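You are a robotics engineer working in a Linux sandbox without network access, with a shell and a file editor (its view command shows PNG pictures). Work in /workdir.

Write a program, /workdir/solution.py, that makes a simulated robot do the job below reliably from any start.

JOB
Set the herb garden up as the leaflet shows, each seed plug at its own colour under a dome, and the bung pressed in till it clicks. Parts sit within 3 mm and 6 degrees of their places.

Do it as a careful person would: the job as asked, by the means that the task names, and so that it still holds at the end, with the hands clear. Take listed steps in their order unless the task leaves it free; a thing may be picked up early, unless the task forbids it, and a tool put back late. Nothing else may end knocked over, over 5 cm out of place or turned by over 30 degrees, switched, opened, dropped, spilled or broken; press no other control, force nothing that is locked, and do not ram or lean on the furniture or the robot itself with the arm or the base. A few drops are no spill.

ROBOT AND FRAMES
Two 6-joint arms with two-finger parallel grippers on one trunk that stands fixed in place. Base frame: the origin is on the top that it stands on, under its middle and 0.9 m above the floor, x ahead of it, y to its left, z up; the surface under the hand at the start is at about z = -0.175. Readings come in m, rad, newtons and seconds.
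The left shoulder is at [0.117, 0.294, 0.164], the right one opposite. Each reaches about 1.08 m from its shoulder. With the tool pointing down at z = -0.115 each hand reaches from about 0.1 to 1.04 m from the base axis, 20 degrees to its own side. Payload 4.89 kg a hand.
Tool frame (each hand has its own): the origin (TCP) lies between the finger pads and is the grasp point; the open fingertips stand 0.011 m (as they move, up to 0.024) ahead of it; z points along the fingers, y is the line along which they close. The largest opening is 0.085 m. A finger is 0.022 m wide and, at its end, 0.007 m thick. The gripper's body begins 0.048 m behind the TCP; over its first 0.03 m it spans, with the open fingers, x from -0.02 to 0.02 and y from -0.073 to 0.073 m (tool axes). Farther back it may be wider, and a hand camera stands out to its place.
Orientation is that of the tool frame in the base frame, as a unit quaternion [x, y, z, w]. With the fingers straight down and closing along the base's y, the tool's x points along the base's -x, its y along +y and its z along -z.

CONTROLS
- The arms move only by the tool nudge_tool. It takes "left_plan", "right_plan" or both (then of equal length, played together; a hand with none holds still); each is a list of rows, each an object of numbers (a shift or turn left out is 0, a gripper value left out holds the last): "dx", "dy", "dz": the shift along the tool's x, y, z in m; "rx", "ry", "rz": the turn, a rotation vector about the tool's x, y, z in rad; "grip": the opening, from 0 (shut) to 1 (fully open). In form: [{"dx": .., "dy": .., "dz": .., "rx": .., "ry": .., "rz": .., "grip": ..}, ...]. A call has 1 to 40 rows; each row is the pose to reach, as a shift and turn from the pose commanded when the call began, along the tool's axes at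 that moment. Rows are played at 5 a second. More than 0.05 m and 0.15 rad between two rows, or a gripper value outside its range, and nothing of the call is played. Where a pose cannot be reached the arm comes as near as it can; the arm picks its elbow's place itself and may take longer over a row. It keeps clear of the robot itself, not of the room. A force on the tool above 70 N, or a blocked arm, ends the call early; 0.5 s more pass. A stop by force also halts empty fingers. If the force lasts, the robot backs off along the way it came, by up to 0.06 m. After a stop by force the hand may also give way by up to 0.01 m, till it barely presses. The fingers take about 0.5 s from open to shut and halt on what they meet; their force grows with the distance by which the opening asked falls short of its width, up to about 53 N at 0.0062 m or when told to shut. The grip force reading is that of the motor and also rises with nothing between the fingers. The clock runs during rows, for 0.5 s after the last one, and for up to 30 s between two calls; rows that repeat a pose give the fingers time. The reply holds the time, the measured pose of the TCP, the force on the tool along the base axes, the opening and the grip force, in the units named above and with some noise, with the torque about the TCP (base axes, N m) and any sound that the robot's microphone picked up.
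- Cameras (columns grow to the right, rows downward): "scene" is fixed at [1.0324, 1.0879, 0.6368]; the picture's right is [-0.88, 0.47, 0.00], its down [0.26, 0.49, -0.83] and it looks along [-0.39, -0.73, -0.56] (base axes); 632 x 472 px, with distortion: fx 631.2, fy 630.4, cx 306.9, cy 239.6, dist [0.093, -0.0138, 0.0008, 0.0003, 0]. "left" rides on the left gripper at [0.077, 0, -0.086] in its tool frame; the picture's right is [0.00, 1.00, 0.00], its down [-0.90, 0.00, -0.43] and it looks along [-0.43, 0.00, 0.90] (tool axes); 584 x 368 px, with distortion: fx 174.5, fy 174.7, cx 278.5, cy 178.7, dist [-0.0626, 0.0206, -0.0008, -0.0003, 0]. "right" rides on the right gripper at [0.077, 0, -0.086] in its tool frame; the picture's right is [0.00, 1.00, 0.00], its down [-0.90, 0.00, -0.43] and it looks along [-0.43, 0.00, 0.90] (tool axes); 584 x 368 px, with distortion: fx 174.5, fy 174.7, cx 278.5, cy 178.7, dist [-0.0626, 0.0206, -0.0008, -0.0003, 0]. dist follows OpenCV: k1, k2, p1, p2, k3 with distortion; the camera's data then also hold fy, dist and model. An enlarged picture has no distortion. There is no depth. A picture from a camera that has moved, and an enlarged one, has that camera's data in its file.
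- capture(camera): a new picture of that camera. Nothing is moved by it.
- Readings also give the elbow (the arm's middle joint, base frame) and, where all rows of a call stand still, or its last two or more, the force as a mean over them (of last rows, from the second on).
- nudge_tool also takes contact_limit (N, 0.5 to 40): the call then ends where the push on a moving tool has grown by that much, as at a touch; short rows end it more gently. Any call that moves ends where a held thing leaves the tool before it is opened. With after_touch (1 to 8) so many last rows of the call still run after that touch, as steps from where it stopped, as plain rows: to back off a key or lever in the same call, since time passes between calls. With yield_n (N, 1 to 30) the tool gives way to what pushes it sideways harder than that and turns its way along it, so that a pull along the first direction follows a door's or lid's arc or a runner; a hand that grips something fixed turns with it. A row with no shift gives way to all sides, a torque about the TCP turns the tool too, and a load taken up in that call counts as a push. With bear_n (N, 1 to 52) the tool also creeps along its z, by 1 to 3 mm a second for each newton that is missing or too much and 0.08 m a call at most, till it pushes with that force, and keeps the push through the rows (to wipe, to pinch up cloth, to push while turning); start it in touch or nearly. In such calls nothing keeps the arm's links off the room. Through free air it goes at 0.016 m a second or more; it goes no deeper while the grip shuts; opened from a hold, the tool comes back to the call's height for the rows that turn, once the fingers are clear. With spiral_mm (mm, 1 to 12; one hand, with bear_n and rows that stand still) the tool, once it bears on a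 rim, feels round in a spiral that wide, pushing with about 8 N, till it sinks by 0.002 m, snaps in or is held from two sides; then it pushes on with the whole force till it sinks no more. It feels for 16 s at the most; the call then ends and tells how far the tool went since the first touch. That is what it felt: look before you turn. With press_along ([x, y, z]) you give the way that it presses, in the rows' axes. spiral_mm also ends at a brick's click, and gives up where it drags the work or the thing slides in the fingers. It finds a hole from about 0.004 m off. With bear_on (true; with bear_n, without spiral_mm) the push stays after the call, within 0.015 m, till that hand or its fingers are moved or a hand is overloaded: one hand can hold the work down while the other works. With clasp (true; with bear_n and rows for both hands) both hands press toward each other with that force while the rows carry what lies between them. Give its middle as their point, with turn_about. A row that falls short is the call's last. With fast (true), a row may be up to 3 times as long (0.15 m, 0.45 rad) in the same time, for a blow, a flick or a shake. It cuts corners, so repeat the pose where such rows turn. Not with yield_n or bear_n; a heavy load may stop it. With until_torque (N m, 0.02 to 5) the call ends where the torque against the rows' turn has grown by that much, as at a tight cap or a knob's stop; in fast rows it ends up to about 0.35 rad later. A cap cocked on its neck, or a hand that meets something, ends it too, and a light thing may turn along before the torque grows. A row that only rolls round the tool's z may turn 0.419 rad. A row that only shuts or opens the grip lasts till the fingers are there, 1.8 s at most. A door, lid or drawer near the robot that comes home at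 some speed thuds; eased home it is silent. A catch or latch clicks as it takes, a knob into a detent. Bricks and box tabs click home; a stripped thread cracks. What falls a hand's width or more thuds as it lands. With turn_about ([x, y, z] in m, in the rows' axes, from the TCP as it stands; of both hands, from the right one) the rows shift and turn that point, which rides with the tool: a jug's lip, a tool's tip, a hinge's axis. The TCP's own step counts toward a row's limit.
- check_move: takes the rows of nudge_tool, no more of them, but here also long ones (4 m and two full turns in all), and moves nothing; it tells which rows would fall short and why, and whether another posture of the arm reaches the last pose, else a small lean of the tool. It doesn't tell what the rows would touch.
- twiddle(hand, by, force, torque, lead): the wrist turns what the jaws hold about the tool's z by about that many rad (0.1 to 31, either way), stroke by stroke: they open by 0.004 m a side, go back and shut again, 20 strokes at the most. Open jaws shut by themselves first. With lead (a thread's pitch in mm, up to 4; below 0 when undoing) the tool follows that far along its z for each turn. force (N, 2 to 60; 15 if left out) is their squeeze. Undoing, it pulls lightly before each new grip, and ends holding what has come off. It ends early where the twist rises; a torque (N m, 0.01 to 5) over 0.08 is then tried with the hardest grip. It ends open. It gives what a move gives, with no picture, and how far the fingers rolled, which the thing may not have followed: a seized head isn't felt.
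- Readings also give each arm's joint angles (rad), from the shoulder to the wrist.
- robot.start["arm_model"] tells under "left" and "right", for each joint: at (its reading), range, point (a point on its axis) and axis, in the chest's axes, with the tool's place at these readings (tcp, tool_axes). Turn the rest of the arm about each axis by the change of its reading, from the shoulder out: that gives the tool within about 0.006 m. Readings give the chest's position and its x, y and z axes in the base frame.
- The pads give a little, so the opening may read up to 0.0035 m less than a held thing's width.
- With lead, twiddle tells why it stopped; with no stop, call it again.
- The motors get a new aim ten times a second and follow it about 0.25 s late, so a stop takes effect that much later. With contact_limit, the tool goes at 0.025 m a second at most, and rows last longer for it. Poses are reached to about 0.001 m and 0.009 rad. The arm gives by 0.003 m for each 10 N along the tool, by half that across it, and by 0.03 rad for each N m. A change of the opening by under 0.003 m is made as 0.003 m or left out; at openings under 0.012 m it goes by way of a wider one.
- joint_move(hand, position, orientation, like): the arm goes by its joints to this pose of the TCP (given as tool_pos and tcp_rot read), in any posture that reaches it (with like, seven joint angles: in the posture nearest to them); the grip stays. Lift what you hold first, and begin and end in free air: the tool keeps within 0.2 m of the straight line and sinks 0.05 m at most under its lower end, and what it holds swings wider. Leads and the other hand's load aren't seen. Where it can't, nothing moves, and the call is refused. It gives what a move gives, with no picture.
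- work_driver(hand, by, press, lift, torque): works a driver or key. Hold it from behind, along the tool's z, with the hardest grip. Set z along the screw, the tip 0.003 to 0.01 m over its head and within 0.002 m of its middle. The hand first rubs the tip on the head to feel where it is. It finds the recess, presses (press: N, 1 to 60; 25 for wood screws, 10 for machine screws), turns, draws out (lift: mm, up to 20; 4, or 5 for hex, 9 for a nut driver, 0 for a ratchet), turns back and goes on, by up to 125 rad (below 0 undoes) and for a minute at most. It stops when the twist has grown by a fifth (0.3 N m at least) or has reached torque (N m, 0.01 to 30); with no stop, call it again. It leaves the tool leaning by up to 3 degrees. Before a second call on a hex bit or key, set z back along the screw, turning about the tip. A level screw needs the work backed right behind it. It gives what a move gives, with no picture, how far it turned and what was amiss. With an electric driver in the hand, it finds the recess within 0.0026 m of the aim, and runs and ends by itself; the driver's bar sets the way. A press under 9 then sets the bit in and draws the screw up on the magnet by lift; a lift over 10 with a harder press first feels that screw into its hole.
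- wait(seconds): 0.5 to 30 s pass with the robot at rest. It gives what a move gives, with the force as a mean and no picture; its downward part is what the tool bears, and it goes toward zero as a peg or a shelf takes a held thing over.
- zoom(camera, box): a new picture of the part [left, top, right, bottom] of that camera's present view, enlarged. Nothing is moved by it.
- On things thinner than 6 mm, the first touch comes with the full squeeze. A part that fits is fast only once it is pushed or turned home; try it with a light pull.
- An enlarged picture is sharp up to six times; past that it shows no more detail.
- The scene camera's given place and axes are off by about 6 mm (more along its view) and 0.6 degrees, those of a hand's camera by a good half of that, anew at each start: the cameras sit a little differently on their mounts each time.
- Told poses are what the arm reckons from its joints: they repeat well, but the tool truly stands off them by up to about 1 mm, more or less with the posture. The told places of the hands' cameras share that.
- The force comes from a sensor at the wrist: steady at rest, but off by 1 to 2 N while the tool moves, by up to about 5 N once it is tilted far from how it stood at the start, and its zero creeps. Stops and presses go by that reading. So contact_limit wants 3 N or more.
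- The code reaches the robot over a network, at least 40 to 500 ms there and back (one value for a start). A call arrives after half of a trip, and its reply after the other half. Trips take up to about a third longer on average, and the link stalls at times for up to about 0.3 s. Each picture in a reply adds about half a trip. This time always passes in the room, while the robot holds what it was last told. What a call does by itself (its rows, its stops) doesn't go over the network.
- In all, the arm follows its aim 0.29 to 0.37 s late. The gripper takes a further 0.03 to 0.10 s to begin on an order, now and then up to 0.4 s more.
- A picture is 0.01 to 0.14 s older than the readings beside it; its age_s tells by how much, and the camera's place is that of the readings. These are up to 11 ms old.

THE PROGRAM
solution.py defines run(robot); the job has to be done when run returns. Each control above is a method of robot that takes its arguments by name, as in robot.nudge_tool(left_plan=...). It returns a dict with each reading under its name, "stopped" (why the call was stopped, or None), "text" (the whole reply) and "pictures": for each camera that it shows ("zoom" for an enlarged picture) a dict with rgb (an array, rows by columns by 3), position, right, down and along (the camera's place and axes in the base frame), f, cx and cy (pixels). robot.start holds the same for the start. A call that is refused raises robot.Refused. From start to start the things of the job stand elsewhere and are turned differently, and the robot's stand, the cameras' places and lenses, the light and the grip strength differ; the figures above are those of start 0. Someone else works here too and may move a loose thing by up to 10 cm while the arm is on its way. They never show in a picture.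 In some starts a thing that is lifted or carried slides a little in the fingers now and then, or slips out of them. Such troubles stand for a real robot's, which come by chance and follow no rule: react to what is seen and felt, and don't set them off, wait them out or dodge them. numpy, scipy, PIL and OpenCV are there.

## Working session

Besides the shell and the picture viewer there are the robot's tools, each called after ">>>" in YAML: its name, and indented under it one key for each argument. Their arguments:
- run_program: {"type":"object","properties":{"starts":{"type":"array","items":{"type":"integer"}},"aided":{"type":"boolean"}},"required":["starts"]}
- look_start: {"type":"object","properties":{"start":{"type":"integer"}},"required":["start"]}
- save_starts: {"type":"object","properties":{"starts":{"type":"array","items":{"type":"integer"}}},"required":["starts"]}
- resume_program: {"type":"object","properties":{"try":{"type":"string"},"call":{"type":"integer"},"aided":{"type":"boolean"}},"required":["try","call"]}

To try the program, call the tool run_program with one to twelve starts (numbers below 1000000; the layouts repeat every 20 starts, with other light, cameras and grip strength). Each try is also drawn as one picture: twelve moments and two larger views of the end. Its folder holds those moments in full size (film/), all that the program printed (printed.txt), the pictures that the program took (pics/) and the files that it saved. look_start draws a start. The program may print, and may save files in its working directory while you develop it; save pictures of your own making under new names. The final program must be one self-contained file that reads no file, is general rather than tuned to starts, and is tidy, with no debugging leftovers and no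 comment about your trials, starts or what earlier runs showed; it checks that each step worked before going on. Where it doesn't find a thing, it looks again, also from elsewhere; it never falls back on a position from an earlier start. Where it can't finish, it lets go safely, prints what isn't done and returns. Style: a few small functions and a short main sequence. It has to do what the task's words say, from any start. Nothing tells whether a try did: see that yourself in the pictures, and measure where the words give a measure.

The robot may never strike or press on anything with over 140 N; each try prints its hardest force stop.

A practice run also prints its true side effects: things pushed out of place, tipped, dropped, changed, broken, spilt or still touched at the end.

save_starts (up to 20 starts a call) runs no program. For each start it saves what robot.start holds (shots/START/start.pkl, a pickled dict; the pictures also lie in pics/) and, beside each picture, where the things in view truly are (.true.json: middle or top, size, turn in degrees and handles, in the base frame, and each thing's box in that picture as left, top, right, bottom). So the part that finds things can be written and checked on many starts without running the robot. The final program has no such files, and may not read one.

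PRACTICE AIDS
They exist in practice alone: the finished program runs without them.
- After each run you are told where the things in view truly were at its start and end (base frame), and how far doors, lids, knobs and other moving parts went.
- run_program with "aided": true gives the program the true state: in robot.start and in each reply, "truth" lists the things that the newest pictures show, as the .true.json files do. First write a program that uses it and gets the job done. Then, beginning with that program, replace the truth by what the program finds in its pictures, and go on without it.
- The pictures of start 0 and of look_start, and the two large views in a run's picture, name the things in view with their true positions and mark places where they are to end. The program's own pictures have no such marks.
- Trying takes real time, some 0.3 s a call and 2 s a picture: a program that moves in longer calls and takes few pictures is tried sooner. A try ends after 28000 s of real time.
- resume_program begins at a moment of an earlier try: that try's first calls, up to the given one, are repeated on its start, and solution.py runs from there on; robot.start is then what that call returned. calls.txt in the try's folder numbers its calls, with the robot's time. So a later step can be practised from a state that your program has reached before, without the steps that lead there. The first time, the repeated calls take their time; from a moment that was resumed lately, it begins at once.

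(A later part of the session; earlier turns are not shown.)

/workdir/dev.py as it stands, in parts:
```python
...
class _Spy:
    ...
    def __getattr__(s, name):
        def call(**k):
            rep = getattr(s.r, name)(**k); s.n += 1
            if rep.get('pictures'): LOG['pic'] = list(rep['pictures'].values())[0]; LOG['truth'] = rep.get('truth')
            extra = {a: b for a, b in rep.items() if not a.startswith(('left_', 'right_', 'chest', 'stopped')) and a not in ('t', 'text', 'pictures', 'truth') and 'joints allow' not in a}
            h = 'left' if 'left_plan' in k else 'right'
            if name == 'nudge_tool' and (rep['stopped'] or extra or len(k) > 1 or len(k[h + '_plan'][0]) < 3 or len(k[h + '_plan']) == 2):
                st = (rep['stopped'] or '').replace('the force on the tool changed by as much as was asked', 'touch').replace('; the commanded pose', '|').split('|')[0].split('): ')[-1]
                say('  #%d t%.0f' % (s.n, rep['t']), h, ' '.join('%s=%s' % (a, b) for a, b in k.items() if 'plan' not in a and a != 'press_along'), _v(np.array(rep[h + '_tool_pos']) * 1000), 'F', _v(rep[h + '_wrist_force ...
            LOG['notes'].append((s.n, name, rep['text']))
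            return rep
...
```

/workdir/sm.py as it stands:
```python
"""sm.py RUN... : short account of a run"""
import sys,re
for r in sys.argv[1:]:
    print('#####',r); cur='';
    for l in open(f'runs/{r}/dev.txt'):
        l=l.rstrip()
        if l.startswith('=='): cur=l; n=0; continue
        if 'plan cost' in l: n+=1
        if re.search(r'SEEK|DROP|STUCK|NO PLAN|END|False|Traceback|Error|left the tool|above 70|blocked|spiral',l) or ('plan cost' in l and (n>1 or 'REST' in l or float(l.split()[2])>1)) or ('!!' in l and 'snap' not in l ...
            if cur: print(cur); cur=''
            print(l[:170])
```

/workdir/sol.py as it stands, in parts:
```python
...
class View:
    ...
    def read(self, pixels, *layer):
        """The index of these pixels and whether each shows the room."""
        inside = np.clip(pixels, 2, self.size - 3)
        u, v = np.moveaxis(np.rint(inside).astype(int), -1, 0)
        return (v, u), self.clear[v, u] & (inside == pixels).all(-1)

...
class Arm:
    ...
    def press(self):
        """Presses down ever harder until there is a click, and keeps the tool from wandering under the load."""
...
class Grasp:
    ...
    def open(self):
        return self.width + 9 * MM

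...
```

```bash
cd /workdir; python sm.py 016_start3 | cut -c1-150 | awk 'NR<=130'
```

```text
##### 016_start3
== pump (-60, 0, 12) cpu 67 call 45
  DROP pump row 12 of 15 (515.3 -0.7 -128.1) y-11 t0.5
  SEEK pump [515.2 -0.6 -106.8] [16, 17] True ('(511.2 -3.7 -160.6) y-1 t7.5', np.float64(0.47))
  plan cost 0.58 right (511.2 -3.7 -160.6) y-1 t7.5 tool [515.8 -0.7 -118.6] y30 l7 of 1
  #76 t236 right bear_n=10 spiral_mm=3 [515.8 -0.2 -118.6] F [-0.9 -1.6 0.8] open 31.4 25.6 it sank and bears again, or is held from two sides !! {'th
  sits pump True in tank (-59.0 0.3 12.0) y0 t0.0
== deck (0, 0, 62) cpu 97 call 82
  #91 t266 right  [452.8 -237.4 -35.9] F [-0.3 -1.2 -1.1] open 5.3 0.0 the held thing left the tool
  SEEK deck [423.6 -236.4 -57.0] [23, 24] True ('(426.8 -236.9 -170.7) y88 t0.2', np.float64(0.92))
  plan cost 0.06 right (426.8 -236.9 -170.7) y88 t0.2 tool [455.8 -238.0 -137.2] y-2 l0 of 1
  sits deck True in tank (-0.0 0.0 62.0) y0 t0.0
== cup (-92, 24, -24) cpu 111 call 116
  DROP cup row 10 of 25 (468.3 273.3 -72.2) y-15 t0.4
  SEEK cup [468.2 273.6 -50.8] [30, 31] True ('(451.5 313.9 -172.9) y155 t21.3', np.float64(0.59))
  plan cost 0.03 left (485.7 323.3 -172.2) y0 t0.0 tool [485.7 323.3 -115.2] y-0 l0 of 5
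  sits cup True in tank (-91.8 24.0 38.0) y-0 t0.0
== cup (0, 24, -24) cpu 140 call 150
  plan cost 0.01 left (475.3 447.6 -171.7) y0 t0.0 tool [475.3 447.6 -114.7] y15 l0 of 3
  sits cup True in tank (0.6 24.6 38.0) y-0 t0.0
== cup (92, 24, -24) cpu 146 call 170
  plan cost 0.05 left (402.5 258.4 -171.7) y0 t0.0 tool [402.5 258.4 -114.7] y-0 l0 of 2
  sits cup True in tank (92.4 22.7 38.0) y-0 t0.0
== cup (-46, -26, -24) cpu 151 call 196
  plan cost 0.09 left (533.4 279.8 -171.0) y0 t0.0 tool [533.4 279.8 -113.9] y30 l0 of 2
  sits cup True in tank (-45.7 -26.9 38.0) y-0 t0.0
== cup (46, -26, -24) cpu 155 call 218
  SEEK cup [451.7 316.2 -151.1] [51, 52] True ('(417.2 325.2 -173.9) y0 t0.0', np.float64(0.37))
  plan cost 0.28 left (417.2 325.2 -173.9) y0 t0.0 tool [417.2 325.2 -116.9] y15 l0 of 1
  SEEK cup [417.2 325.2 -153.2] [55, 56] True ('(414.8 322.1 -171.8) y0 t0.0', np.float64(0.4))
  plan cost 0.38 left (414.8 322.1 -171.8) y0 t0.0 tool [414.8 322.1 -114.7] y165 l0 of 1
  SEEK cup [414.8 322.1 -151.1] [59, 60] True ('(457.4 321.9 -158.6) y171 t75.0', np.float64(0.55))
  plan cost 1.61 left (457.4 321.9 -158.6) y171 t75.0 tool [427.0 324.1 -135.3] y-4 l0 of 1 REST [417.9 -163.5 -133.7] y-60 l-15
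  #252 t675 left  [486.1 139.4 -34.0] F [-0.4 0.2 0.4] open 50.5 0.1  !! {'heard': 'thud'}
  DROP cup row 13 of 32 (515.7 123.5 -54.6) y144 t81.2
  SEEK cup [497.1 132.9 -51.7] [62, 63] False
  SEEK cup [497.7 133.2 -51.4] [64, 65] False
  plan cost 0.18 left (357.7 190.5 -171.4) y0 t0.0 tool [357.7 190.5 -114.4] y-150 l0 of 1
  SEEK cup [357.7 190.5 -150.8] [76, 77] False
  plan cost 1.12 right (506.6 -86.1 -171.4) y0 t0.0 tool [506.6 -86.1 -114.4] y90 l0 of 1
  SEEK cup [506.6 -86.1 -150.8] [81, 82] False
  plan cost 0.29 left (359.9 189.9 -171.5) y0 t0.0 tool [363.0 189.1 -112.9] y-15 l10 of 1
  SEEK cup [359.9 189.9 -150.9] [93, 94] True ('(404.6 194.5 -164.6) y173 t76.2', np.float64(0.48))
  plan cost 1.56 left (404.6 194.5 -164.6) y173 t76.2 tool [387.2 194.6 -149.5] y-0 l60 of 1 REST [425.4 -176.4 -137.9] y-60 l46
  plan cost 1.67 left (403.7 193.9 -163.1) y172 t76.2 tool [381.1 194.2 -142.6] y-1 l32 of 1 REST [422.2 -170.9 -133.9] y-60 l18
  SEEK cup [425.6 -176.1 -151.3] [97, 98] True ('(438.4 -198.0 -157.0) y120 t75.5', np.float64(0.62))
  plan cost 0.70 right (438.4 -198.0 -157.0) y120 t75.5 tool [419.7 -161.1 -138.6] y117 l46 of 1 REST [418.8 -180.1 -126.1] y30 l-30
  SEEK cup [426.7 -176.1 -149.3] [100, 101] True ('(429.7 -175.4 -171.1) y-103 t4.7', np.float64(0.89))
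  plan cost 0.12 right (429.7 -175.4 -171.1) y-103 t4.7 tool [425.3 -177.1 -114.3] y17 l-5 of 1
  sits cup True in tank (46.0 -26.5 38.0) y-0 t0.0
== green (0, 0, 3) cpu 405 call 405
  DROP green row 11 of 23 (509.8 197.4 -80.2) y-21 t0.3
  SEEK green [509.8 197.3 -53.2] [106, 107] True ('(512.8 247.2 -170.4) y101 t0.6', np.float64(0.78))
  plan cost 0.06 left (512.8 247.2 -170.4) y101 t0.6 tool [513.0 246.5 -104.0] y-4 l0 of 1
  sits green True in tank (-91.2 23.8 41.0) y-0 t0.0
== yellow (0, 0, 3) cpu 431 call 437
  plan cost 0.26 left (404.1 361.5 -172.5) y0 t0.0 tool [404.1 361.5 -106.1] y15 l0 of 1
  SEEK yellow [404.1 361.5 -145.3] [115, 116] True ('(399.0 311.9 -162.1) y89 t85.4', np.float64(0.54))
  plan cost 0.70 left (399.0 311.9 -162.1) y89 t85.4 tool [403.0 359.4 -145.1] y85 l46 of 1 REST [415.4 -175.9 -122.9] y-0 l-40
  SEEK yellow [429.6 -176.1 -145.9] [118, 119] True ('(428.6 -175.9 -170.2) y-0 t0.3', np.float64(0.83))
  plan cost 0.08 right (428.6 -175.9 -170.2) y-0 t0.3 tool [428.8 -176.2 -103.8] y15 l0 of 1
  sits yellow True in tank (1.8 25.5 41.0) y-0 t0.0
== red (0, 0, 3) cpu 473 call 486
  plan cost 0.06 left (546.8 431.4 -172.2) y0 t0.0 tool [546.8 431.4 -105.9] y120 l0 of 1
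  sits red True in tank (91.6 21.9 41.0) y-0 t0.0
== purple (0, 0, 3) cpu 477 call 510
  plan cost 0.07 left (610.3 342.7 -171.3) y0 t0.0 tool [610.3 342.7 -104.9] y-45 l0 of 1
  #524 t1572 left  [598.6 145.8 15.3] F [-0.4 0.1 0.1] open 23.1 0.1  !! {'heard': 'thud'}
  DROP purple row 12 of 23 (598.6 145.8 -50.8) y10 t0.2
  SEEK purple [598.5 145.9 -23.7] [131, 132] True ('(603.3 185.8 -165.4) y-38 t86.8', np.float64(0.42))
  plan cost 1.61 left (603.3 185.8 -165.4) y-38 t86.8 tool [611.9 154.0 -146.6] y-75 l0 of 1 REST [432.4 -181.9 -141.0] y-60 l3
  SEEK purple [429.9 -175.6 -159.4] [134, 135] True ('(416.8 -151.1 -160.7) y-69 t88.2', np.float64(0.56))
  plan cost 0.68 right (416.8 -151.1 -160.7) y-69 t88.2 tool [440.0 -193.0 -145.2] y-61 l46 of 1 REST [415.1 -176.7 -122.6] y-0 l-42
  #560 t1713 right  [422.8 -177.3 -55.8] F [0.8 0.6 -0.9] open 21.1 13.5 the arm was blocked (forearm on something outside) !! {'the right forearm lea
  #561 t1716 right contact_limit=4 [423.8 -177.5 -71.3] F [0.8 0.3 0.3] open 21.1 14.5 the arm was blocked !! {'the right forearm leant on something, 
  #562 t1718 right  [423.8 -177.5 -71.3] F [0.6 0.5 0.2] open 33.3 0.1  !! {'hardest press of base, trunk or arm so far': '79 N', 'stops so far': 2}
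  #563 t1720 right  [423.7 -177.4 3.9] F [1.0 0.9 -0.9] open 33.3 0.2  !! {'hardest press of base, trunk or arm so far': '79 N', 'stops so far': 2}
  #564 t1722 right  [448.3 -157.4 5.1] F [0.7 -0.3 -0.7] open 33.3 0.0  !! {'hardest press of base, trunk or arm so far': '79 N', 'stops so far': 2}
  #565 t1725 right  [540.1 -177.7 35.2] F [0.5 -0.5 -0.4] open 33.3 0.1  !! {'hardest press of base, trunk or arm so far': '79 N', 'stops so far': 2}
  #567 t1729 right  [432.1 -178.4 65.5] F [1.2 -0.7 -0.3] open 33.3 0.0  !! {'hardest press of base, trunk or arm so far': '79 N', 'stops so far': 2}
  SEEK purple [437.6 -177.5 -93.0] [137, 138] True ('(438.0 -177.9 -170.0) y154 t0.1', np.float64(0.8))
  plan cost 0.07 right (438.0 -177.9 -170.0) y154 t0.1 tool [437.9 -177.8 -103.7] y19 l-0 of 1
  #569 t1756 right  [454.7 -150.6 -46.5] F [0.9 -1.5 0.4] open 26.4 0.0  !! {'hardest press of base, trunk or arm so far': '79 N', 'stops so far': 2}
  #571 t1758 right  [438.3 -177.7 -46.7] F [0.5 0.5 -0.6] open 26.4 0.1  !! {'hardest press of base, trunk or arm so far': '79 N', 'stops so far': 2}
  #572 t1760 right  [438.4 -177.7 -76.1] F [1.8 -0.7 -0.2] open 26.4 0.1  !! {'hardest press of base, trunk or arm so far': '79 N', 'stops so far': 2}
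  #573 t1762 right  [438.3 -177.8 -76.1] F [1.5 -0.4 0.3] open 26.4 0.0  !! {'hardest press of base, trunk or arm so far': '79 N', 'stops so far': 2}
  #574 t1763 right  [438.1 -177.9 -77.1] F [0.9 -0.9 0.6] open 26.4 0.1  !! {'hardest press of base, trunk or arm so far': '79 N', 'stops so far': 2}
  #575 t1765 right contact_limit=4 [437.6 -177.1 -103.2] F [0.7 -0.7 -0.7] open 26.4 0.0  !! {'hardest press of base, trunk or arm so far': '79 N', 's
  #576 t1767 right  [437.6 -177.1 -103.2] F [0.5 -0.8 -0.3] open 14.9 11.8  !! {'hardest press of base, trunk or arm so far': '79 N', 'stops so far': 
  #577 t1771 right  [529.0 -26.0 -3.0] F [1.2 -0.9 -0.5] open 14.9 12.6  !! {'hardest press of base, trunk or arm so far': '79 N', 'stops so far': 2}
  #579 t1773 right  [532.1 -26.8 -23.4] F [0.8 -1.6 -0.2] open 14.9 12.0  !! {'hardest press of base, trunk or arm so far': '79 N', 'stops so far': 2}
  #580 t1775 right  [532.1 -26.8 -23.4] F [1.0 -1.6 0.0] open 14.9 11.9  !! {'hardest press of base, trunk or arm so far': '79 N', 'stops so far': 2}
  #581 t1776 right  [531.1 -26.9 -23.4] F [1.1 -1.2 0.2] open 14.9 12.1  !! {'hardest press of base, trunk or arm so far': '79 N', 'stops so far': 2}
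  #582 t1782 right contact_limit=5 [531.6 -26.3 -65.2] F [0.8 -0.8 0.9] open 14.9 12.6 touch !! {'hardest press of base, trunk or arm so far': '79 N',
  #583 t1783 right  [531.6 -26.4 -65.2] F [0.8 -1.3 -0.4] open 26.1 0.1  !! {'hardest press of base, trunk or arm so far': '79 N', 'stops so far': 2}
  #584 t1785 right  [531.2 -26.6 -7.5] F [0.7 -0.8 0.4] open 26.1 0.1  !! {'hardest press of base, trunk or arm so far': '79 N', 'stops so far': 2}
  #585 t1787 right  [541.5 4.9 -8.2] F [1.2 -1.1 -0.4] open 26.1 0.2  !! {'hardest press of base, trunk or arm so far': '79 N', 'stops so far': 2}
  sits purple True in tank (-44.9 -26.1 41.0) y-0 t0.0
== blue (0, 0, 3) cpu 565 call 586
  #587 t1792 right  [512.2 -292.8 222.5] F [0.8 -0.5 -0.3] open 26.1 0.1  !! {'hardest press of base, trunk or arm so far': '79 N', 'stops so far': 2}
  #588 t1794 right  [491.5 -332.6 222.1] F [1.0 -0.2 -0.5] open 26.1 0.1  !! {'hardest press of base, trunk or arm so far': '79 N', 'stops so far': 2}
  #589 t1798 left  [653.0 328.0 34.1] F [-1.0 -0.7 -0.5] open 33.7 0.1  !! {'hardest press of base, trunk or arm so far': '79 N', 'stops so far': 2}
  #591 t1802 left  [545.4 326.9 64.9] F [-0.4 0.6 0.2] open 33.7 0.0  !! {'hardest press of base, trunk or arm so far': '79 N', 'stops so far': 2}
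  SEEK blue [549.6 326.9 -143.6] [142, 143] True ('(561.7 308.7 -164.4) y31 t85.9', np.float64(0.52))
  #593 t1819 left  [651.6 308.7 34.1] F [-0.9 -0.5 -0.5] open 33.7 0.0  !! {'hardest press of base, trunk or arm so far': '79 N', 'stops so far': 2}
  #595 t1822 left  [544.3 308.5 64.8] F [-0.4 0.6 0.4] open 33.7 0.1  !! {'hardest press of base, trunk or arm so far': '79 N', 'stops so far': 2}
  SEEK blue [548.6 307.9 -142.9] [144, 145] False
  plan cost 1.70 left (562.3 308.4 -162.2) y31 t85.9 tool [567.2 320.4 -148.5] y-112 l60 of 1 REST [423.2 -186.1 -145.9] y-120 l56
  #597 t1845 left  [573.0 291.4 -39.1] F [-0.2 1.2 0.2] open 33.7 0.1  !! {'hardest press of base, trunk or arm so far': '79 N', 'stops so far': 2}
  #598 t1847 left  [576.5 289.9 -50.1] F [0.0 1.1 0.7] open 33.7 0.1  !! {'hardest press of base, trunk or arm so far': '79 N', 'stops so far': 2}
  #600 t1850 left  [567.3 320.5 -51.2] F [0.7 1.1 0.7] open 33.7 0.1  !! {'hardest press of base, trunk or arm so far': '79 N', 'stops so far': 2}
  #601 t1852 left  [567.8 322.1 -81.3] F [0.6 1.8 0.9] open 33.7 0.0  !! {'hardest press of base, trunk or arm so far': '79 N', 'stops so far': 2}
  #602 t1853 left  [566.8 321.5 -81.4] F [0.6 1.5 0.7] open 33.7 0.0  !! {'hardest press of base, trunk or arm so far': '79 N', 'stops so far': 2}
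  #603 t1855 left  [567.6 320.7 -81.5] F [0.7 1.7 0.4] open 33.7 0.0  !! {'hardest press of base, trunk or arm so far': '79 N', 'stops so far': 2}
  #604 t1859 left contact_limit=4 [567.7 321.3 -148.7] F [0.4 1.7 0.8] open 33.7 0.0  !! {'hardest press of base, trunk or arm so far': '79 N', 'stops
  #605 t1861 left  [567.7 321.3 -148.8] F [0.4 1.5 1.1] open 21.1 12.8  !! {'hardest press of base, trunk or arm so far': '79 N', 'stops so far': 2}
  #606 t1866 left  [508.1 -61.6 -27.8] F [0.7 2.1 0.6] open 21.1 13.6  !! {'hardest press of base, trunk or arm so far': '79 N', 'stops so far': 2}
  #607 t1869 left  [423.1 -186.0 -115.8] F [0.9 1.8 0.7] open 21.1 13.1  !! {'hardest press of base, trunk or arm so far': '79 N', 'stops so far': 2}
  #608 t1874 left contact_limit=4 [422.9 -186.3 -147.0] F [0.8 1.3 1.9] open 21.1 13.5 touch !! {'hardest press of base, trunk or arm so far': '79 N',
  #609 t1875 left  [422.9 -186.3 -147.0] F [0.5 1.4 1.3] open 33.3 0.2  !! {'hardest press of base, trunk or arm so far': '79 N', 'stops so far': 2}
  #610 t1877 left  [422.9 -186.2 -78.2] F [0.2 2.0 0.5] open 33.3 0.0  !! {'hardest press of base, trunk or arm so far': '79 N', 'stops so far': 2}
  #611 t1880 left  [427.8 -218.2 -77.9] F [-0.1 1.7 0.3] open 33.3 0.1  !! {'hardest press of base, trunk or arm so far': '79 N', 'stops so far': 2}
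  #612 t1882 left  [428.7 -217.8 138.6] F [-0.1 1.0 0.0] open 33.3 0.0  !! {'left hand out of reach, approached as far as the arm can': 'row 7 (row 7:
  #613 t1884 right  [492.2 -332.0 221.2] F [0.1 -0.9 -0.2] open 26.1 0.0  !! {'right hand out of reach, approached as far as the arm can': 'row 3 (row
  #614 t1885 left  [428.7 -217.8 138.3] F [0.0 0.9 0.0] open 33.3 0.2  !! {'left hand out of reach, approached as far as the arm can': 'row 1 (row 1: 
  #615 t1886 right  [492.1 -332.0 221.1] F [0.3 -0.9 -0.2] open 26.1 0.1  !! {'right hand out of reach, approached as far as the arm can': 'row 3 (row
  SEEK blue [429.4 -175.1 -160.2] [] False
  #616 t1889 right  [479.4 -550.1 221.8] F [1.3 -1.4 -0.2] open 26.1 0.1  !! {'hardest press of base, trunk or arm so far': '79 N', 'stops so far': 2}
  #617 t1894 left  [548.4 177.5 52.0] F [0.1 0.8 0.4] open 33.3 0.0  !! {'hardest press of base, trunk or arm so far': '79 N', 'stops so far': 2}
  #618 t1897 left  [538.8 256.7 34.0] F [-0.2 0.7 0.2] open 33.3 0.0  !! {'hardest press of base, trunk or arm so far': '79 N', 'stops so far': 2}
```

```bash
cd /workdir && python - <<'E'
s=open('dev.py').read()
s=s.replace("and 'joints allow' not in a}","and 'joints allow' not in a and 'so far' not in a}")
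open('dev.py','w').write(s)
s=open('sm.py').read()
s=s.replace("l=l.rstrip()","l=re.sub(r\"(, )?'hardest press[^,]*, trunk or arm so far': '\\d+ N', 'stops so far': \\d+|(, )?'stops so far': \\d+\",'',l.rstrip()).replace('!! {}','').replace('np.float64','').replace(\"!! {'heard': 'thud'}\",'')")
open('sm.py','w').write(s)
E
python sm.py 016_start3 | sed -n '/== blue/,$p' | cut -c1-140 | grep -v "out of reach" | head -70; python - <<'E'
import pickle
L=pickle.load(open('/workdir/runs/016_start3/log.pkl','rb'))
for n,name,t in L['notes']:
    if n in (560,612,613): print(n,name,[l for l in t.split('\n') if not any(k in l for k in('chest','torque','opening','grip_force','tcp_rot'))])
E
```

```text
== blue (0, 0, 3) cpu 565 call 586
  SEEK blue [549.6 326.9 -143.6] [142, 143] True ('(561.7 308.7 -164.4) y31 t85.9', (0.52))
  SEEK blue [548.6 307.9 -142.9] [144, 145] False
  plan cost 1.70 left (562.3 308.4 -162.2) y31 t85.9 tool [567.2 320.4 -148.5] y-112 l60 of 1 REST [423.2 -186.1 -145.9] y-120 l56
  SEEK blue [429.4 -175.1 -160.2] [] False
  SEEK blue [581.0 350.7 -146.4] [147, 148] False
  plan cost 0.16 right (440.2 -158.7 -171.1) y0 t0.0 tool [440.2 -158.7 -104.7] y15 l0 of 1
  SEEK blue [440.2 -158.7 -143.9] [154, 155] True ('(426.7 -202.2 -134.6) y-114 t116.7', (0.39))
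  plan cost 1.63 right (426.7 -202.2 -134.6) y-114 t116.7 tool [443.8 -167.9 -135.0] y64 l32 of 1 REST [436.1 -171.0 -141.9] y30 l5
  plan cost 0.21 right (441.5 -166.6 -171.7) y0 t0.0 tool [441.5 -166.6 -105.3] y-105 l0 of 1
  plan cost 0.27 right (448.3 -160.8 -174.8) y0 t0.0 tool [448.3 -160.8 -108.4] y135 l0 of 1
  plan cost 0.47 right (450.2 -173.3 -171.7) y0 t0.0 tool [450.2 -173.3 -105.3] y-45 l0 of 1
  plan cost 0.44 right (442.2 -157.6 -171.3) y0 t0.0 tool [442.2 -157.6 -104.9] y75 l0 of 1
  SEEK blue [442.2 -157.6 -144.1] [165, 166] True ('(421.8 -203.1 -162.1) y42 t85.9', (0.52))
  plan cost 1.57 right (421.8 -203.1 -162.1) y42 t85.9 tool [431.2 -187.9 -145.1] y-122 l46 of 1 REST [432.3 -180.4 -142.9] y-30 l42
  plan cost 1.61 right (421.4 -203.0 -161.7) y42 t85.9 tool [430.8 -187.8 -144.7] y58 l-46 of 1 REST [422.8 -178.7 -143.2] y30 l-42
  plan cost 1.68 right (422.3 -203.0 -161.9) y42 t85.9 tool [439.7 -175.0 -142.5] y-122 l0 of 1 REST [423.8 -178.1 -141.9] y30 l-4
  SEEK blue [430.0 -174.2 -159.6] [170, 171] True ('(456.0 -165.0 -162.2) y-127 t86.1', (0.51))
  plan cost 0.95 right (456.0 -165.0 -162.2) y-127 t86.1 tool [420.0 -188.1 -143.8] y33 l-32 of 1 REST [438.7 -184.0 -126.8] y-30 l55
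  SEEK blue [424.6 -176.2 -146.4] [173, 174] True ('(424.8 -176.7 -170.4) y-0 t0.7', (0.78))
  plan cost 0.31 right (424.8 -176.7 -170.4) y-0 t0.7 tool [424.4 -177.4 -104.0] y-60 l0 of 1
  sits blue True in tank (45.7 -27.0 41.0) y-0 t0.0
== dome (0, 0, 32.5) cpu 751 call 739
  SEEK dome [476.7 266.5 -156.3] [178, 179] False
  DROP dome row 24 of 27 (482.3 20.4 -53.9) y-56 t0.3
  SEEK dome [482.4 20.4 -37.8] [181, 182] True ('(497.1 108.8 -136.7) y128 t165.4', (0.9))
  plan cost 0.01 left (621.0 436.8 -173.0) y0 t0.0 tool [621.0 436.8 -145.8] y15 l0 of 6
  sits dome True in tank (-92.4 22.8 70.5) y-0 t0.0
== dome (0, 0, 32.5) cpu 793 call 800
  DROP dome row 16 of 24 (659.5 107.3 -59.6) y-33 t0.3
  SEEK dome [659.5 107.3 -43.6] [191, 192] True ('(649.9 143.4 -175.2) y0 t0.0', (0.85))
  plan cost 0.08 left (649.9 143.4 -175.2) y0 t0.0 tool [649.9 143.4 -148.0] y-15 l0 of 4
  sits dome True in tank (92.4 22.3 70.5) y-0 t0.0
== dome (0, 0, 32.5) cpu 813 call 834
  #849 t2620 left bear_n=10 spiral_mm=3 [528.5 -27.2 -77.1] F [1.0 -1.5 4.0] open 44.6 28.7  !! {'the left tool went since the first touch':
== dome (0, 0, 32.5) cpu 816 call 853
  NO PLAN [('dome', '(161.4 144.4 -171.8) y0 t0.0'), ('dome', '(497.1 108.8 -136.7) y128 t165.4')]
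  SEEK dome [161.4 144.4 -155.7] [199, 200] True ('(179.3 162.6 -140.2) y13 t167.7', (0.37))
  SEEK dome [500.2 111.3 -152.4] [201, 202] True ('(496.7 108.4 -136.4) y-124 t165.7', (0.9))
  plan cost 4.38 left (496.7 108.4 -136.4) y-124 t165.7 tool [507.1 120.1 -138.5] y48 l60 of 2 REST [562.5 334.4 -135.6] y-0 l-16
  plan cost 4.60 left (497.7 108.7 -135.6) y-124 t165.7 tool [508.1 120.4 -137.8] y48 l60 of 2 REST [562.5 334.4 -135.6] y-0 l-16
  plan cost 4.91 left (497.6 108.7 -135.0) y-124 t165.7 tool [508.0 120.4 -137.1] y48 l60 of 2 REST [562.5 334.4 -135.6] y-0 l-16
  plan cost 5.17 left (497.3 108.7 -134.6) y-124 t165.7 tool [507.7 120.5 -136.7] y48 l60 of 2 REST [562.5 334.4 -135.6] y-0 l-16
  plan cost 5.41 left (497.5 108.9 -134.3) y-124 t165.7 tool [507.9 120.6 -136.4] y48 l60 of 2 REST [562.5 334.4 -135.6] y-0 l-16
  plan cost 5.74 left (497.4 108.8 -134.2) y-124 t165.7 tool [507.9 120.5 -136.3] y48 l60 of 2 REST [562.5 334.4 -135.6] y-0 l-16
  plan cost 5.87 left (497.4 108.5 -134.1) y-124 t165.7 tool [506.3 118.5 -133.2] y-132 l-46 of 2 REST [586.5 334.4 -137.1] y-0 l30
  plan cost 5.39 left (496.4 110.1 -138.3) y-124 t165.7 tool [506.9 121.8 -140.4] y48 l60 of 2 REST [562.5 334.4 -135.6] y-0 l-16
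  NO PLAN [('dome', '(179.3 162.6 -140.2) y13 t167.7'), ('dome', '(497.8 108.2 -136.9) y-124 t165.7')]
  SEEK dome [175.9 161.9 -156.0] [211] True ('(182.1 145.9 -171.3) y0 t0.0', (0.38))
  SEEK dome [500.4 111.2 -152.5] [212, 213] True ('(496.5 109.2 -136.5) y151 t165.2', (0.89))
  NO PLAN [('dome', '(182.1 145.9 -171.3) y0 t0.0'), ('dome', '(496.5 109.2 -136.5) y151 t165.2')]
  SEEK dome [182.1 145.9 -155.2] [214] True ('(109.5 153.7 -128.2) y73 t153.7', (0.73))
  SEEK dome [500.6 108.5 -152.2] [215, 216] True ('(496.8 109.5 -138.7) y152 t171.0', (0.89))
  plan cost 1.71 left (496.8 109.5 -138.7) y152 t171.0 tool [498.0 116.7 -135.6] y-89 l-32 of 2 REST [592.4 333.5 -143.3] y-0 l63
  SEEK dome [572.1 334.4 -148.0] [218, 219] True ('(547.0 336.2 -157.9) y-174 t35.2', (0.58))
  STUCK the dome could not be picked up
== bung (100, -38, 0) cpu 967 call 954
  DROP bung row 9 of 19 (725.7 -180.7 -74.6) y2 t0.3
  SEEK bung [725.6 -181.0 -63.7] [221, 222] True ('(797.6 -348.8 -178.2) y0 t0.0', (0.72))
  plan cost 0.04 right (797.6 -348.8 -178.2) y0 t0.0 tool [797.6 -348.8 -141.1] y-0 l0 of 1
  STUCK the bung would not click
== post (0, 83, 45) cpu 976 call 1043
  #1053 t3193 right  [565.8 -140.4 66.0] F [0.9 -1.3 -1.1] open 7.6 0.0 the held thing left the tool 
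  DROP post row 16 of 20 (568.2 86.3 -54.4) y4 t0.2
  SEEK post [568.1 86.1 18.2] [226, 227] True ('(451.4 36.4 -161.4) y90 t71.1', (0.47))
  plan cost 0.78 left (451.4 36.4 -161.4) y90 t71.1 tool [455.9 157.5 -116.5] y88 l60 of 2
  SEEK post [454.0 105.2 -137.9] [230, 231] True ('(513.9 198.1 -152.6) y124 t86.3', (0.39))
  plan cost 2.88 right (255.7 338.1 -171.3) y-1 t0.0 tool [262.7 338.0 -44.3] y179 l-20 of 2
  SEEK post [255.7 338.1 -98.5] [234, 235] True ('(326.6 191.1 -168.9) y75 t77.3', (0.41))
  NO PLAN [('post', '(513.9 198.1 -152.6) y124 t86.3'), ('post', '(326.6 191.1 -168.9) y75 t77.3')]
560 nudge_tool ['t: 1713.4', 'left_tool_pos: [0.4912, 0.3327, 0.2219]', 'left_wrist_force: [-0.8, -0.2, -0.3]', 'left_joint angles: [-0.112, -0.126, 0.0, 2.011, 1.883, 1.567, -0.314]', 'left_elbow: [0.0081, 0.4069, 0.5862]', 'right_tool_pos: [0.4228, -0.1773, -0.0558]', 'right_wrist_force: [0.8, 0.6, -0.9]', 'right_joint angles: [0.438, 0.888, 0.0, 2.573, 4.15, 1.855, 0.328]', 'right_elbow: [0.3558, -0.2741, 0.4318]', "right joints allow a turn about the tool's z of: [2.618, -3.316]", 'the right forearm leant on something, up to 136 N', 'hardest press of base, trunk or arm so far: 79 N', 'stops so far: 1', 'stopped in row 9 (right hand): the arm was blocked (forearm on something outside); the commanded pose is now the measured one']
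612 nudge_tool ['t: 1882.1', 'left_tool_pos: [0.4287, -0.2178, 0.1386]', 'left_wrist_force: [-0.1, 1.0, 0.0]', 'left_joint angles: [0.969, 0.754, 0.0, 1.054, 1.651, 1.89, -1.107]', 'left_elbow: [0.2191, 0.176, 0.4741]', 'left hand out of reach, approached as far as the arm can: row 7 (row 7: the arm would meet the other arm; short by 0.017 m and 0.0 rad)', 'right_tool_pos: [0.4915, -0.3326, 0.2221]', 'right_wrist_force: [0.9, -0.2, -0.3]', 'right_joint angles: [-0.105, -0.126, 0.0, 2.012, 1.89, 1.578, -0.307]', 'right_elbow: [0.0079, -0.4071, 0.5858]', "left joints allow a turn about the tool's z of: [1.92, -4.014]", 'hardest press of base, trunk or arm so far: 79 N', 'stops so far: 2']
613 nudge_tool ['t: 1883.7', 'left_tool_pos: [0.4287, -0.2178, 0.1384]', 'left_wrist_force: [-0.4, 1.0, 0.0]', 'left_joint angles: [0.969, 0.756, 0.0, 1.054, 1.649, 1.89, -1.107]', 'left_elbow: [0.2191, 0.176, 0.4741]', 'right_tool_pos: [0.4922, -0.332, 0.2212]', 'right_wrist_force: [0.1, -0.9, -0.2]', 'right_joint angles: [-0.103, -0.124, 0.0, 2.014, 1.894, 1.58, -0.304]', 'right_elbow: [0.0089, -0.4081, 0.5862]', 'right hand out of reach, approached as far as the arm can: row 3 (row 3: the arm would meet the other arm; short by 0.021 m and 0.035 rad)', "right joints allow a turn about the tool's z of: [0.175, -2.618]", 'hardest press of base, trunk or arm so far: 79 N', 'stops so far: 2']
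```

```bash
cd /workdir && grep -l "left the tool" runs/*/dev.txt | while read f; do echo $f; awk '/^==/{k=$2} /left the tool/{print "   ",k,$0}' $f | cut -c1-110; done; for f in runs/*/dev.txt; do awk -v f=$f '/^==/{n[$2]++} END{s=0; for(k in n) s+=n[k]; printf "%s:%d ", substr(f,6,11), s}' $f; done; echo;  python sm.py 016_start1 | grep -v "plan cost\|out of reach" | cut -c1-120 | awk '/False/{f++; next} {if(f) print "   (" f " x False)"; f=0; print}' | head -120
```

```text
runs/009_start4/dev.txt
    pump   #47 t165 right  [646.1 103.2 -30.4] F [0.6 -0.4 -0.2] open 27.1 0.0 the held thing left the tool 
runs/013_start2/dev.txt
    deck   #53 t159 right  [451.5 -284.5 -8.7] F [-0.3 0.1 -0.1] open 4.8 0.0 the held thing left the tool 
runs/014_start2/dev.txt
    deck   #51 t156 right  [451.5 -284.4 -44.2] F [-0.3 0.0 0.0] open 5.3 0.0 the held thing left the tool 
runs/016_start1/dev.txt
    cup   #1192 t4051 left  [544.4 -57.5 -20.6] F [-0.1 -1.3 0.7] open 39.5 6.6 the held thing left the tool 
runs/016_start3/dev.txt
    deck   #91 t266 right  [452.8 -237.4 -35.9] F [-0.3 -1.2 -1.1] open 5.3 0.0 the held thing left the tool 
    post   #1053 t3193 right  [565.8 -140.4 66.0] F [0.9 -1.3 -1.1] open 7.6 0.0 the held thing left the tool 
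009_start1/:2 009_start2/:2 009_start4/:1 010_start3/:13 010_start4/:2 010_start5/:13 011_start0/:8 011_start4/:8 012_start0/:6 012_start4/:6 013_start2/:1 013_start7/:4 014_start2/:4 014_start7/:4 015_start0/:20 015_start2/:20 016_start1/:15 016_start3/:20 
##### 016_start1
== pump (-60, 0, 12) cpu 67 call 45
  DROP pump row 14 of 18 (554.2 -110.5 -100.1) y58 t0.3
   (2 x False)
  #134 t433 left  [437.8 719.0 118.3] F [-0.1 -0.6 0.4] open 85.1 0.0  !! {'the left upper arm leant on something, up to
  #135 t437 left  [230.8 654.8 116.4] F [-0.3 0.0 0.5] open 85.1 0.1  !! {'the left upper arm leant on something, up to 
  SEEK pump [610.0 -100.0 -174.6] [46, 47] True ('(548.1 -1.2 -140.5) y-73 t131.8', (0.36))
   (1 x False)
  SEEK pump [610.0 -100.0 -174.6] [78, 79] True ('(547.0 -4.0 -139.7) y46 t151.0', (0.48))
   (2 x False)
  SEEK pump [610.0 -100.0 -174.6] [114, 115] True ('(547.5 -3.0 -139.2) y48 t147.5', (0.51))
   (2 x False)
  SEEK pump [610.0 -100.0 -174.6] [170, 171] True ('(548.3 -5.5 -139.4) y-73 t134.2', (0.49))
  NO PLAN [('pump', '(548.3 -5.5 -139.4) y-73 t134.2')]
   (9 x False)
  SEEK pump [440.0 -350.0 -174.6] [216, 217] True ('(534.4 -270.1 -141.1) y180 t146.7', (0.4))
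  NO PLAN [('pump', '(534.4 -270.1 -141.1) y180 t146.7')]
   (1 x False)
  #686 t2379 left  [230.5 656.0 117.1] F [-0.7 -1.4 -0.1] open 40.7 0.0  !! {'the left upper arm leant on something, up 
  SEEK pump [610.0 -100.0 -174.6] [246, 247] True ('(548.2 -3.4 -138.7) y-73 t141.9', (0.45))
   (1 x False)
  #775 t2677 left  [230.5 656.0 116.6] F [0.3 -1.5 1.4] open 40.7 0.1  !! {'the left upper arm leant on something, up to
  SEEK pump [610.0 -100.0 -174.6] [278, 279] True ('(548.7 -4.2 -138.8) y-72 t127.7', (0.4))
   (1 x False)
  SEEK pump [610.0 -100.0 -174.6] [310, 311] True ('(546.1 1.9 -137.7) y-71 t134.0', (0.36))
   (1 x False)
  SEEK pump [610.0 -100.0 -174.6] [342, 343] True ('(546.9 -3.4 -140.9) y-73 t137.2', (0.52))
   (1 x False)
  SEEK pump [610.0 -100.0 -174.6] [374, 375] True ('(548.4 -4.5 -139.5) y-71 t134.3', (0.42))
   (1 x False)
  STUCK the pump could not be picked up
== deck (0, 0, 62) cpu 1129 call 1068
  DROP deck row 10 of 28 (466.7 -317.4 8.5) y89 t0.2
  SEEK deck [466.6 -317.4 21.1] [384, 385] True ('(418.4 -356.9 -166.8) y90 t1.8', (0.91))
  sits deck True in tank (0.0 0.0 62.0) y0 t0.0
== cup (-92, 24, -24) cpu 1146 call 1107
   (2 x False)
  DROP cup row 3 of 28 (428.9 297.9 -71.6) y0 t0.4
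  SEEK cup [428.8 297.8 -50.7] [395, 396] True ('(428.8 297.8 -170.9) y-0 t0.8', (0.86))
   (1 x False)
  sits cup True in tank (-92.2 23.3 38.0) y0 t0.0
== cup (0, 24, -24) cpu 1219 call 1154
  DROP cup row 21 of 24 (548.3 -46.3 -82.1) y-31 t0.1
  SEEK cup [548.5 -46.2 -61.6] [403, 404] True ('(553.3 -38.1 -110.5) y-95 t46.6', (0.49))
  #1192 t4051 left  [544.4 -57.5 -20.6] F [-0.1 -1.3 0.7] open 39.5 6.6 the held thing left the tool
   (2 x False)
  sits cup True in tank (1.0 23.6 38.0) y0 t0.0
== cup (92, 24, -24) cpu 1305 call 1223
  DROP cup row 8 of 17 (497.0 108.2 -70.7) y-31 t0.3
   (2 x False)
  sits cup True in tank (92.4 23.3 38.0) y0 t0.0
== cup (-46, -26, -24) cpu 1350 call 1258
  SEEK cup [501.9 335.8 -151.3] [437, 438] True ('(449.5 192.3 -175.4) y0 t0.0', (0.44))
   (1 x False)
  STUCK the cup could not be picked up
== cup (46, -26, -24) cpu 1438 call 1359
   (1 x False)
  STUCK the cup could not be picked up
== green (0, 0, 3) cpu 1493 call 1431
  SEEK green [478.4 284.1 -146.4] [492, 493] True ('(513.9 287.6 -160.3) y1 t86.9', (0.5))
   (3 x False)
  SEEK green [419.8 -297.0 -159.0] [501, 502] True ('(401.2 -274.6 -161.6) y-82 t87.0', (0.56))
   (1 x False)
  #1483 t5022 right  [415.4 -291.2 -74.1] F [-3.9 2.1 -2.7] open 21.3 11.3 the arm was blocked (forearm on something out
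  #1484 t5025 right contact_limit=4 [415.9 -291.2 -92.9] F [-3.7 2.0 -2.0] open 21.3 10.6 the arm was blocked !! {'the r
  SEEK green [428.0 -298.2 -114.3] [506, 507] True ('(435.7 -290.8 -161.3) y32 t86.4', (0.51))
  SEEK green [418.4 -296.3 -159.3] [509, 510] True ('(390.3 -297.0 -161.6) y-0 t86.8', (0.6))
  SEEK green [418.6 -296.3 -159.3] [512, 513] True ('(390.1 -296.8 -161.5) y5 t86.1', (0.58))
  SEEK green [417.2 -296.8 -159.1] [515, 516] True ('(389.0 -296.5 -161.9) y-2 t86.1', (0.58))
  SEEK green [416.3 -296.2 -159.4] [518, 519] True ('(388.0 -296.7 -162.2) y5 t86.8', (0.58))
  SEEK green [417.1 -296.0 -160.0] [521, 522] True ('(388.2 -296.2 -161.7) y-0 t85.7', (0.59))
  SEEK green [415.9 -295.6 -158.0] [524, 525] True ('(387.7 -295.6 -161.7) y-1 t86.2', (0.59))
  SEEK green [414.6 -296.5 -159.0] [527, 528] True ('(386.6 -296.8 -161.8) y-1 t86.7', (0.59))
  SEEK green [414.5 -296.1 -159.4] [530, 531] True ('(386.6 -295.9 -161.3) y-1 t86.4', (0.59))
  SEEK green [413.6 -295.9 -159.0] [533, 534] True ('(385.1 -296.8 -161.9) y1 t86.0', (0.58))
  SEEK green [413.6 -296.2 -159.1] [536, 537] True ('(385.9 -295.8 -162.5) y3 t85.8', (0.6))
  STUCK the green could not be picked up
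== yellow (0, 0, 3) cpu 1898 call 1663
   (2 x False)
  DROP yellow row 14 of 21 (539.9 3.6 -73.0) y-27 t0.3
  SEEK yellow [540.0 3.6 -46.1] [543, 544] True ('(574.7 39.0 -90.1) y-41 t162.3', (0.49))
   (1 x False)
  SEEK yellow [573.3 47.1 -116.1] [549, 550] True ('(494.1 61.7 -167.6) y177 t83.5', (0.44))
  SEEK yellow [420.7 -369.9 -160.6] [552, 553] True ('(436.1 -393.2 -162.2) y116 t85.3', (0.57))
  SEEK yellow [419.4 -370.6 -144.4] [555, 556] True ('(421.5 -370.2 -170.8) y-0 t0.1', (0.86))
  sits yellow True in tank (1.5 22.9 41.0) y0 t0.0
== red (0, 0, 3) cpu 2014 call 1762
   (1 x False)
== dome (0, 0, 32.5) cpu 2029 call 1786
   (2 x False)
  SEEK dome [633.2 343.4 -156.3] [569, 570] True ('(511.3 331.6 -126.3) y83 t145.7', (0.36))
   (1 x False)
  DROP dome row 9 of 27 (662.8 212.5 -67.2) y-9 t0.2
  SEEK dome [662.9 212.5 -51.1] [575, 576] True ('(664.3 270.3 -172.0) y0 t0.0', (0.7))
  sits dome True in tank (-92.5 23.1 70.5) y0 t0.0
== bung (100, -38, 0) cpu 2110 call 1876
  DROP bung row 14 of 22 (681.7 -58.6 -75.2) y56 t0.4
  SEEK bung [681.8 -58.6 -64.0] [587, 588] True ('(730.1 -139.4 -153.5) y-130 t162.1', (0.62))
  SEEK bung [425.8 -430.5 -154.9] [590, 591] True ('(423.7 -428.8 -172.6) y0 t0.0', (0.56))
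  #1961 t6516 right  [635.7 29.1 -64.5] F [-2.0 3.3 5.0] open 13.7 4.0 the force on the tool passed its limit at 88 N (t
  #1962 t6519 right  [643.9 -73.2 34.9] F [-3.1 3.6 -0.3] open 12.5 0.0  !! {'hardest press of base, trunk or arm so far
  #1964 t6523 right  [636.9 34.9 65.7] F [-3.5 3.2 0.1] open 12.5 0.1  !! {'hardest press of base, trunk or arm so far':
   (1 x False)
  #1966 t6534 right  [643.1 -72.6 35.9] F [-3.0 3.4 -0.2] open 12.5 0.1  !! {'hardest press of base, trunk or arm so far
  #1968 t6537 right  [635.5 35.7 64.7] F [-3.8 2.8 -0.2] open 12.5 0.1  !! {'hardest press of base, trunk or arm so far'
   (1 x False)
  #1970 t6548 right  [611.6 -137.4 117.5] F [-3.5 3.8 -0.3] open 12.5 0.2  !! {'hardest press of base, trunk or arm so f
  #1972 t6555 right  [442.7 -138.9 117.7] F [-4.0 3.2 -0.3] open 12.5 0.0  !! {'hardest press of base, trunk or arm so f
  #1974 t6562 right  [491.6 -332.6 219.8] F [-3.8 4.6 -0.1] open 12.5 0.1  !! {'hardest press of base, trunk or arm so f
  #1975 t6566 left  [650.2 150.4 116.4] F [1.9 -0.8 0.6] open 52.8 0.1  !! {'hardest press of base, trunk or arm so far'
  #1977 t6573 left  [491.7 333.1 220.0] F [2.3 -1.6 0.5] open 52.8 0.0  !! {'hardest press of base, trunk or arm so far'
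  #1978 t6578 right  [818.5 -101.9 118.0] F [-3.8 3.1 -0.1] open 12.5 0.1  !! {'hardest press of base, trunk or arm so f
  #1979 t6580 right  [819.2 -99.9 118.2] F [-3.5 3.0 -0.1] open 12.5 0.0  !! {'hardest press of base, trunk or arm so fa
  #1981 t6586 right  [491.3 -333.2 217.7] F [-3.2 3.1 -0.1] open 12.5 0.1  !! {'hardest press of base, trunk or arm so f
  #1982 t6590 left  [478.3 150.7 117.5] F [1.7 -0.9 0.5] open 52.8 0.2  !! {'hardest press of base, trunk or arm so far'
  #1984 t6597 left  [820.1 150.2 116.1] F [1.4 -0.9 1.2] open 52.8 0.1  !! {'hardest press of base, trunk or arm so far'
  #1986 t6603 left  [490.6 332.3 220.3] F [2.0 -1.2 0.6] open 52.8 0.0  !! {'hardest press of base, trunk or arm so far'
  #1987 t6607 right  [648.5 -350.3 118.6] F [-4.2 3.6 -0.4] open 12.5 0.1  !! {'hardest press of base, trunk or arm so f
  #1989 t6614 right  [308.7 -100.3 119.2] F [-3.0 3.7 -0.5] open 12.5 0.1  !! {'hardest press of base, trunk or arm so f
  #1990 t6615 right  [308.1 -99.6 118.0] F [-2.9 3.6 0.0] open 12.5 0.1  !! {'hardest press of base, trunk or arm so farTraceback (most recent call last):
  File "/workdir/sm.py", line 11, in <module>
    print(l[:170])
    ~~~~~^^^^^^^^^
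BrokenPipeError: [Errno 32] Broken pipe
```

```bash
cd /workdir && cat t3.py; sed -n '/== pump/,/== deck/p' runs/016_start1/dev.txt | grep -v loose | head -14 | cut -c1-150;  grep -n -A6 "\[46, 47\] True" runs/016_start1/dev.txt | cut -c1-170; python t3.py 016_start1 3 1 16 17 18 19 46 47
```

```text
import sys
from dv import *
L=Log(sys.argv[1]); cols=int(sys.argv[2]); sc=float(sys.argv[3]); ims=[]
for i in map(int,sys.argv[4:]):
    v=L.view(i); ts=[Thing(f['kind'],f['pose'],f['score']) for f in L.fits if f['views']==[i] and f['who'] not in('find','<listcomp>')]
    im=draw(v,ts,1,mask=True); cv2.putText(im,str(i),(5,20),0,.7,(0,0,255),2); ims.append(im)
mont(ims,cols,'v/a.png',sc)
== pump (-60, 0, 12) cpu 67 call 45
  plan cost 0.14 right (615.6 -258.4 -172.9) y0 t0.0 tool [615.6 -258.4 -130.5] y-45 l0 of 1 
  fit inspect pump [15] (616.0 -257.9 -172.9) y0 t0.0 s0.74 moved [0.4 0.5 0.0] [0.0 0.0 0.0] 
  #53 t166 right contact_limit=4 [616.5 -258.0 -131.0] F [0.0 0.1 1.1] open 41.4 0.0  
  #54 t167 right  [616.4 -258.1 -131.0] F [-0.1 0.3 1.2] open 31.9 23.9  
  #55 t169 right  [615.9 -258.5 -81.1] F [0.3 0.2 -0.4] open 31.9 23.8  
  DROP pump row 14 of 18 (554.2 -110.5 -100.1) y58 t0.3
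  #57 t174 right  [554.2 -110.4 -58.2] F [0.3 0.0 1.5] open 27.0 0.0  
  SEEK pump [554.0 -110.6 -78.6] [16, 17] False 
  SEEK pump [554.1 -110.5 -78.6] [18, 19] False 
  #114 t372 left  [139.3 150.1 117.1] F [-0.5 -0.4 0.8] open 85.1 0.0  
  #134 t433 left  [437.8 719.0 118.3] F [-0.1 -0.6 0.4] open 85.1 0.0  !! {'the left upper arm leant on something, up to 6 N': ''}
  #135 t437 left  [230.8 654.8 116.4] F [-0.3 0.0 0.5] open 85.1 0.1  !! {'the left upper arm leant on something, up to 11 N': ''}
  SEEK pump [610.0 -100.0 -174.6] [46, 47] True ('(548.1 -1.2 -140.5) y-73 t131.8', np.float64(0.36))
40:  SEEK pump [610.0 -100.0 -174.6] [46, 47] True ('(548.1 -1.2 -140.5) y-73 t131.8', np.float64(0.36))
41-  plan cost 3.97 left (548.1 -1.2 -140.5) y-73 t131.8 tool [543.0 20.1 -138.6] y-77 l-32 of 1 REST [619.3 -252.4 -140.8] y60 l10
42-  fit inspect pump [48] (545.2 -1.3 -141.7) y-73 t131.8 s0.13 moved [-2.8 -0.1 -1.2] [-0.6 -0.0 -0.5] 
43-  fit recheck cup [50, 51] (559.5 158.0 -171.1) y0 t0.0 s0.57 moved [11.1 2.1 0.4] [0.0 0.0 0.0] 
44-  fit recheck dome [50, 51] (490.1 163.4 -171.9) y0 t0.0 s0.57 moved [12.1 4.9 -0.9] [0.0 0.0 0.0] 
45-  SEEK pump [544.4 14.4 -154.9] [50, 51] False 
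46-  #204 t682 left  [139.9 150.5 116.4] F [-0.5 -0.3 0.4] open 40.7 0.0  
```

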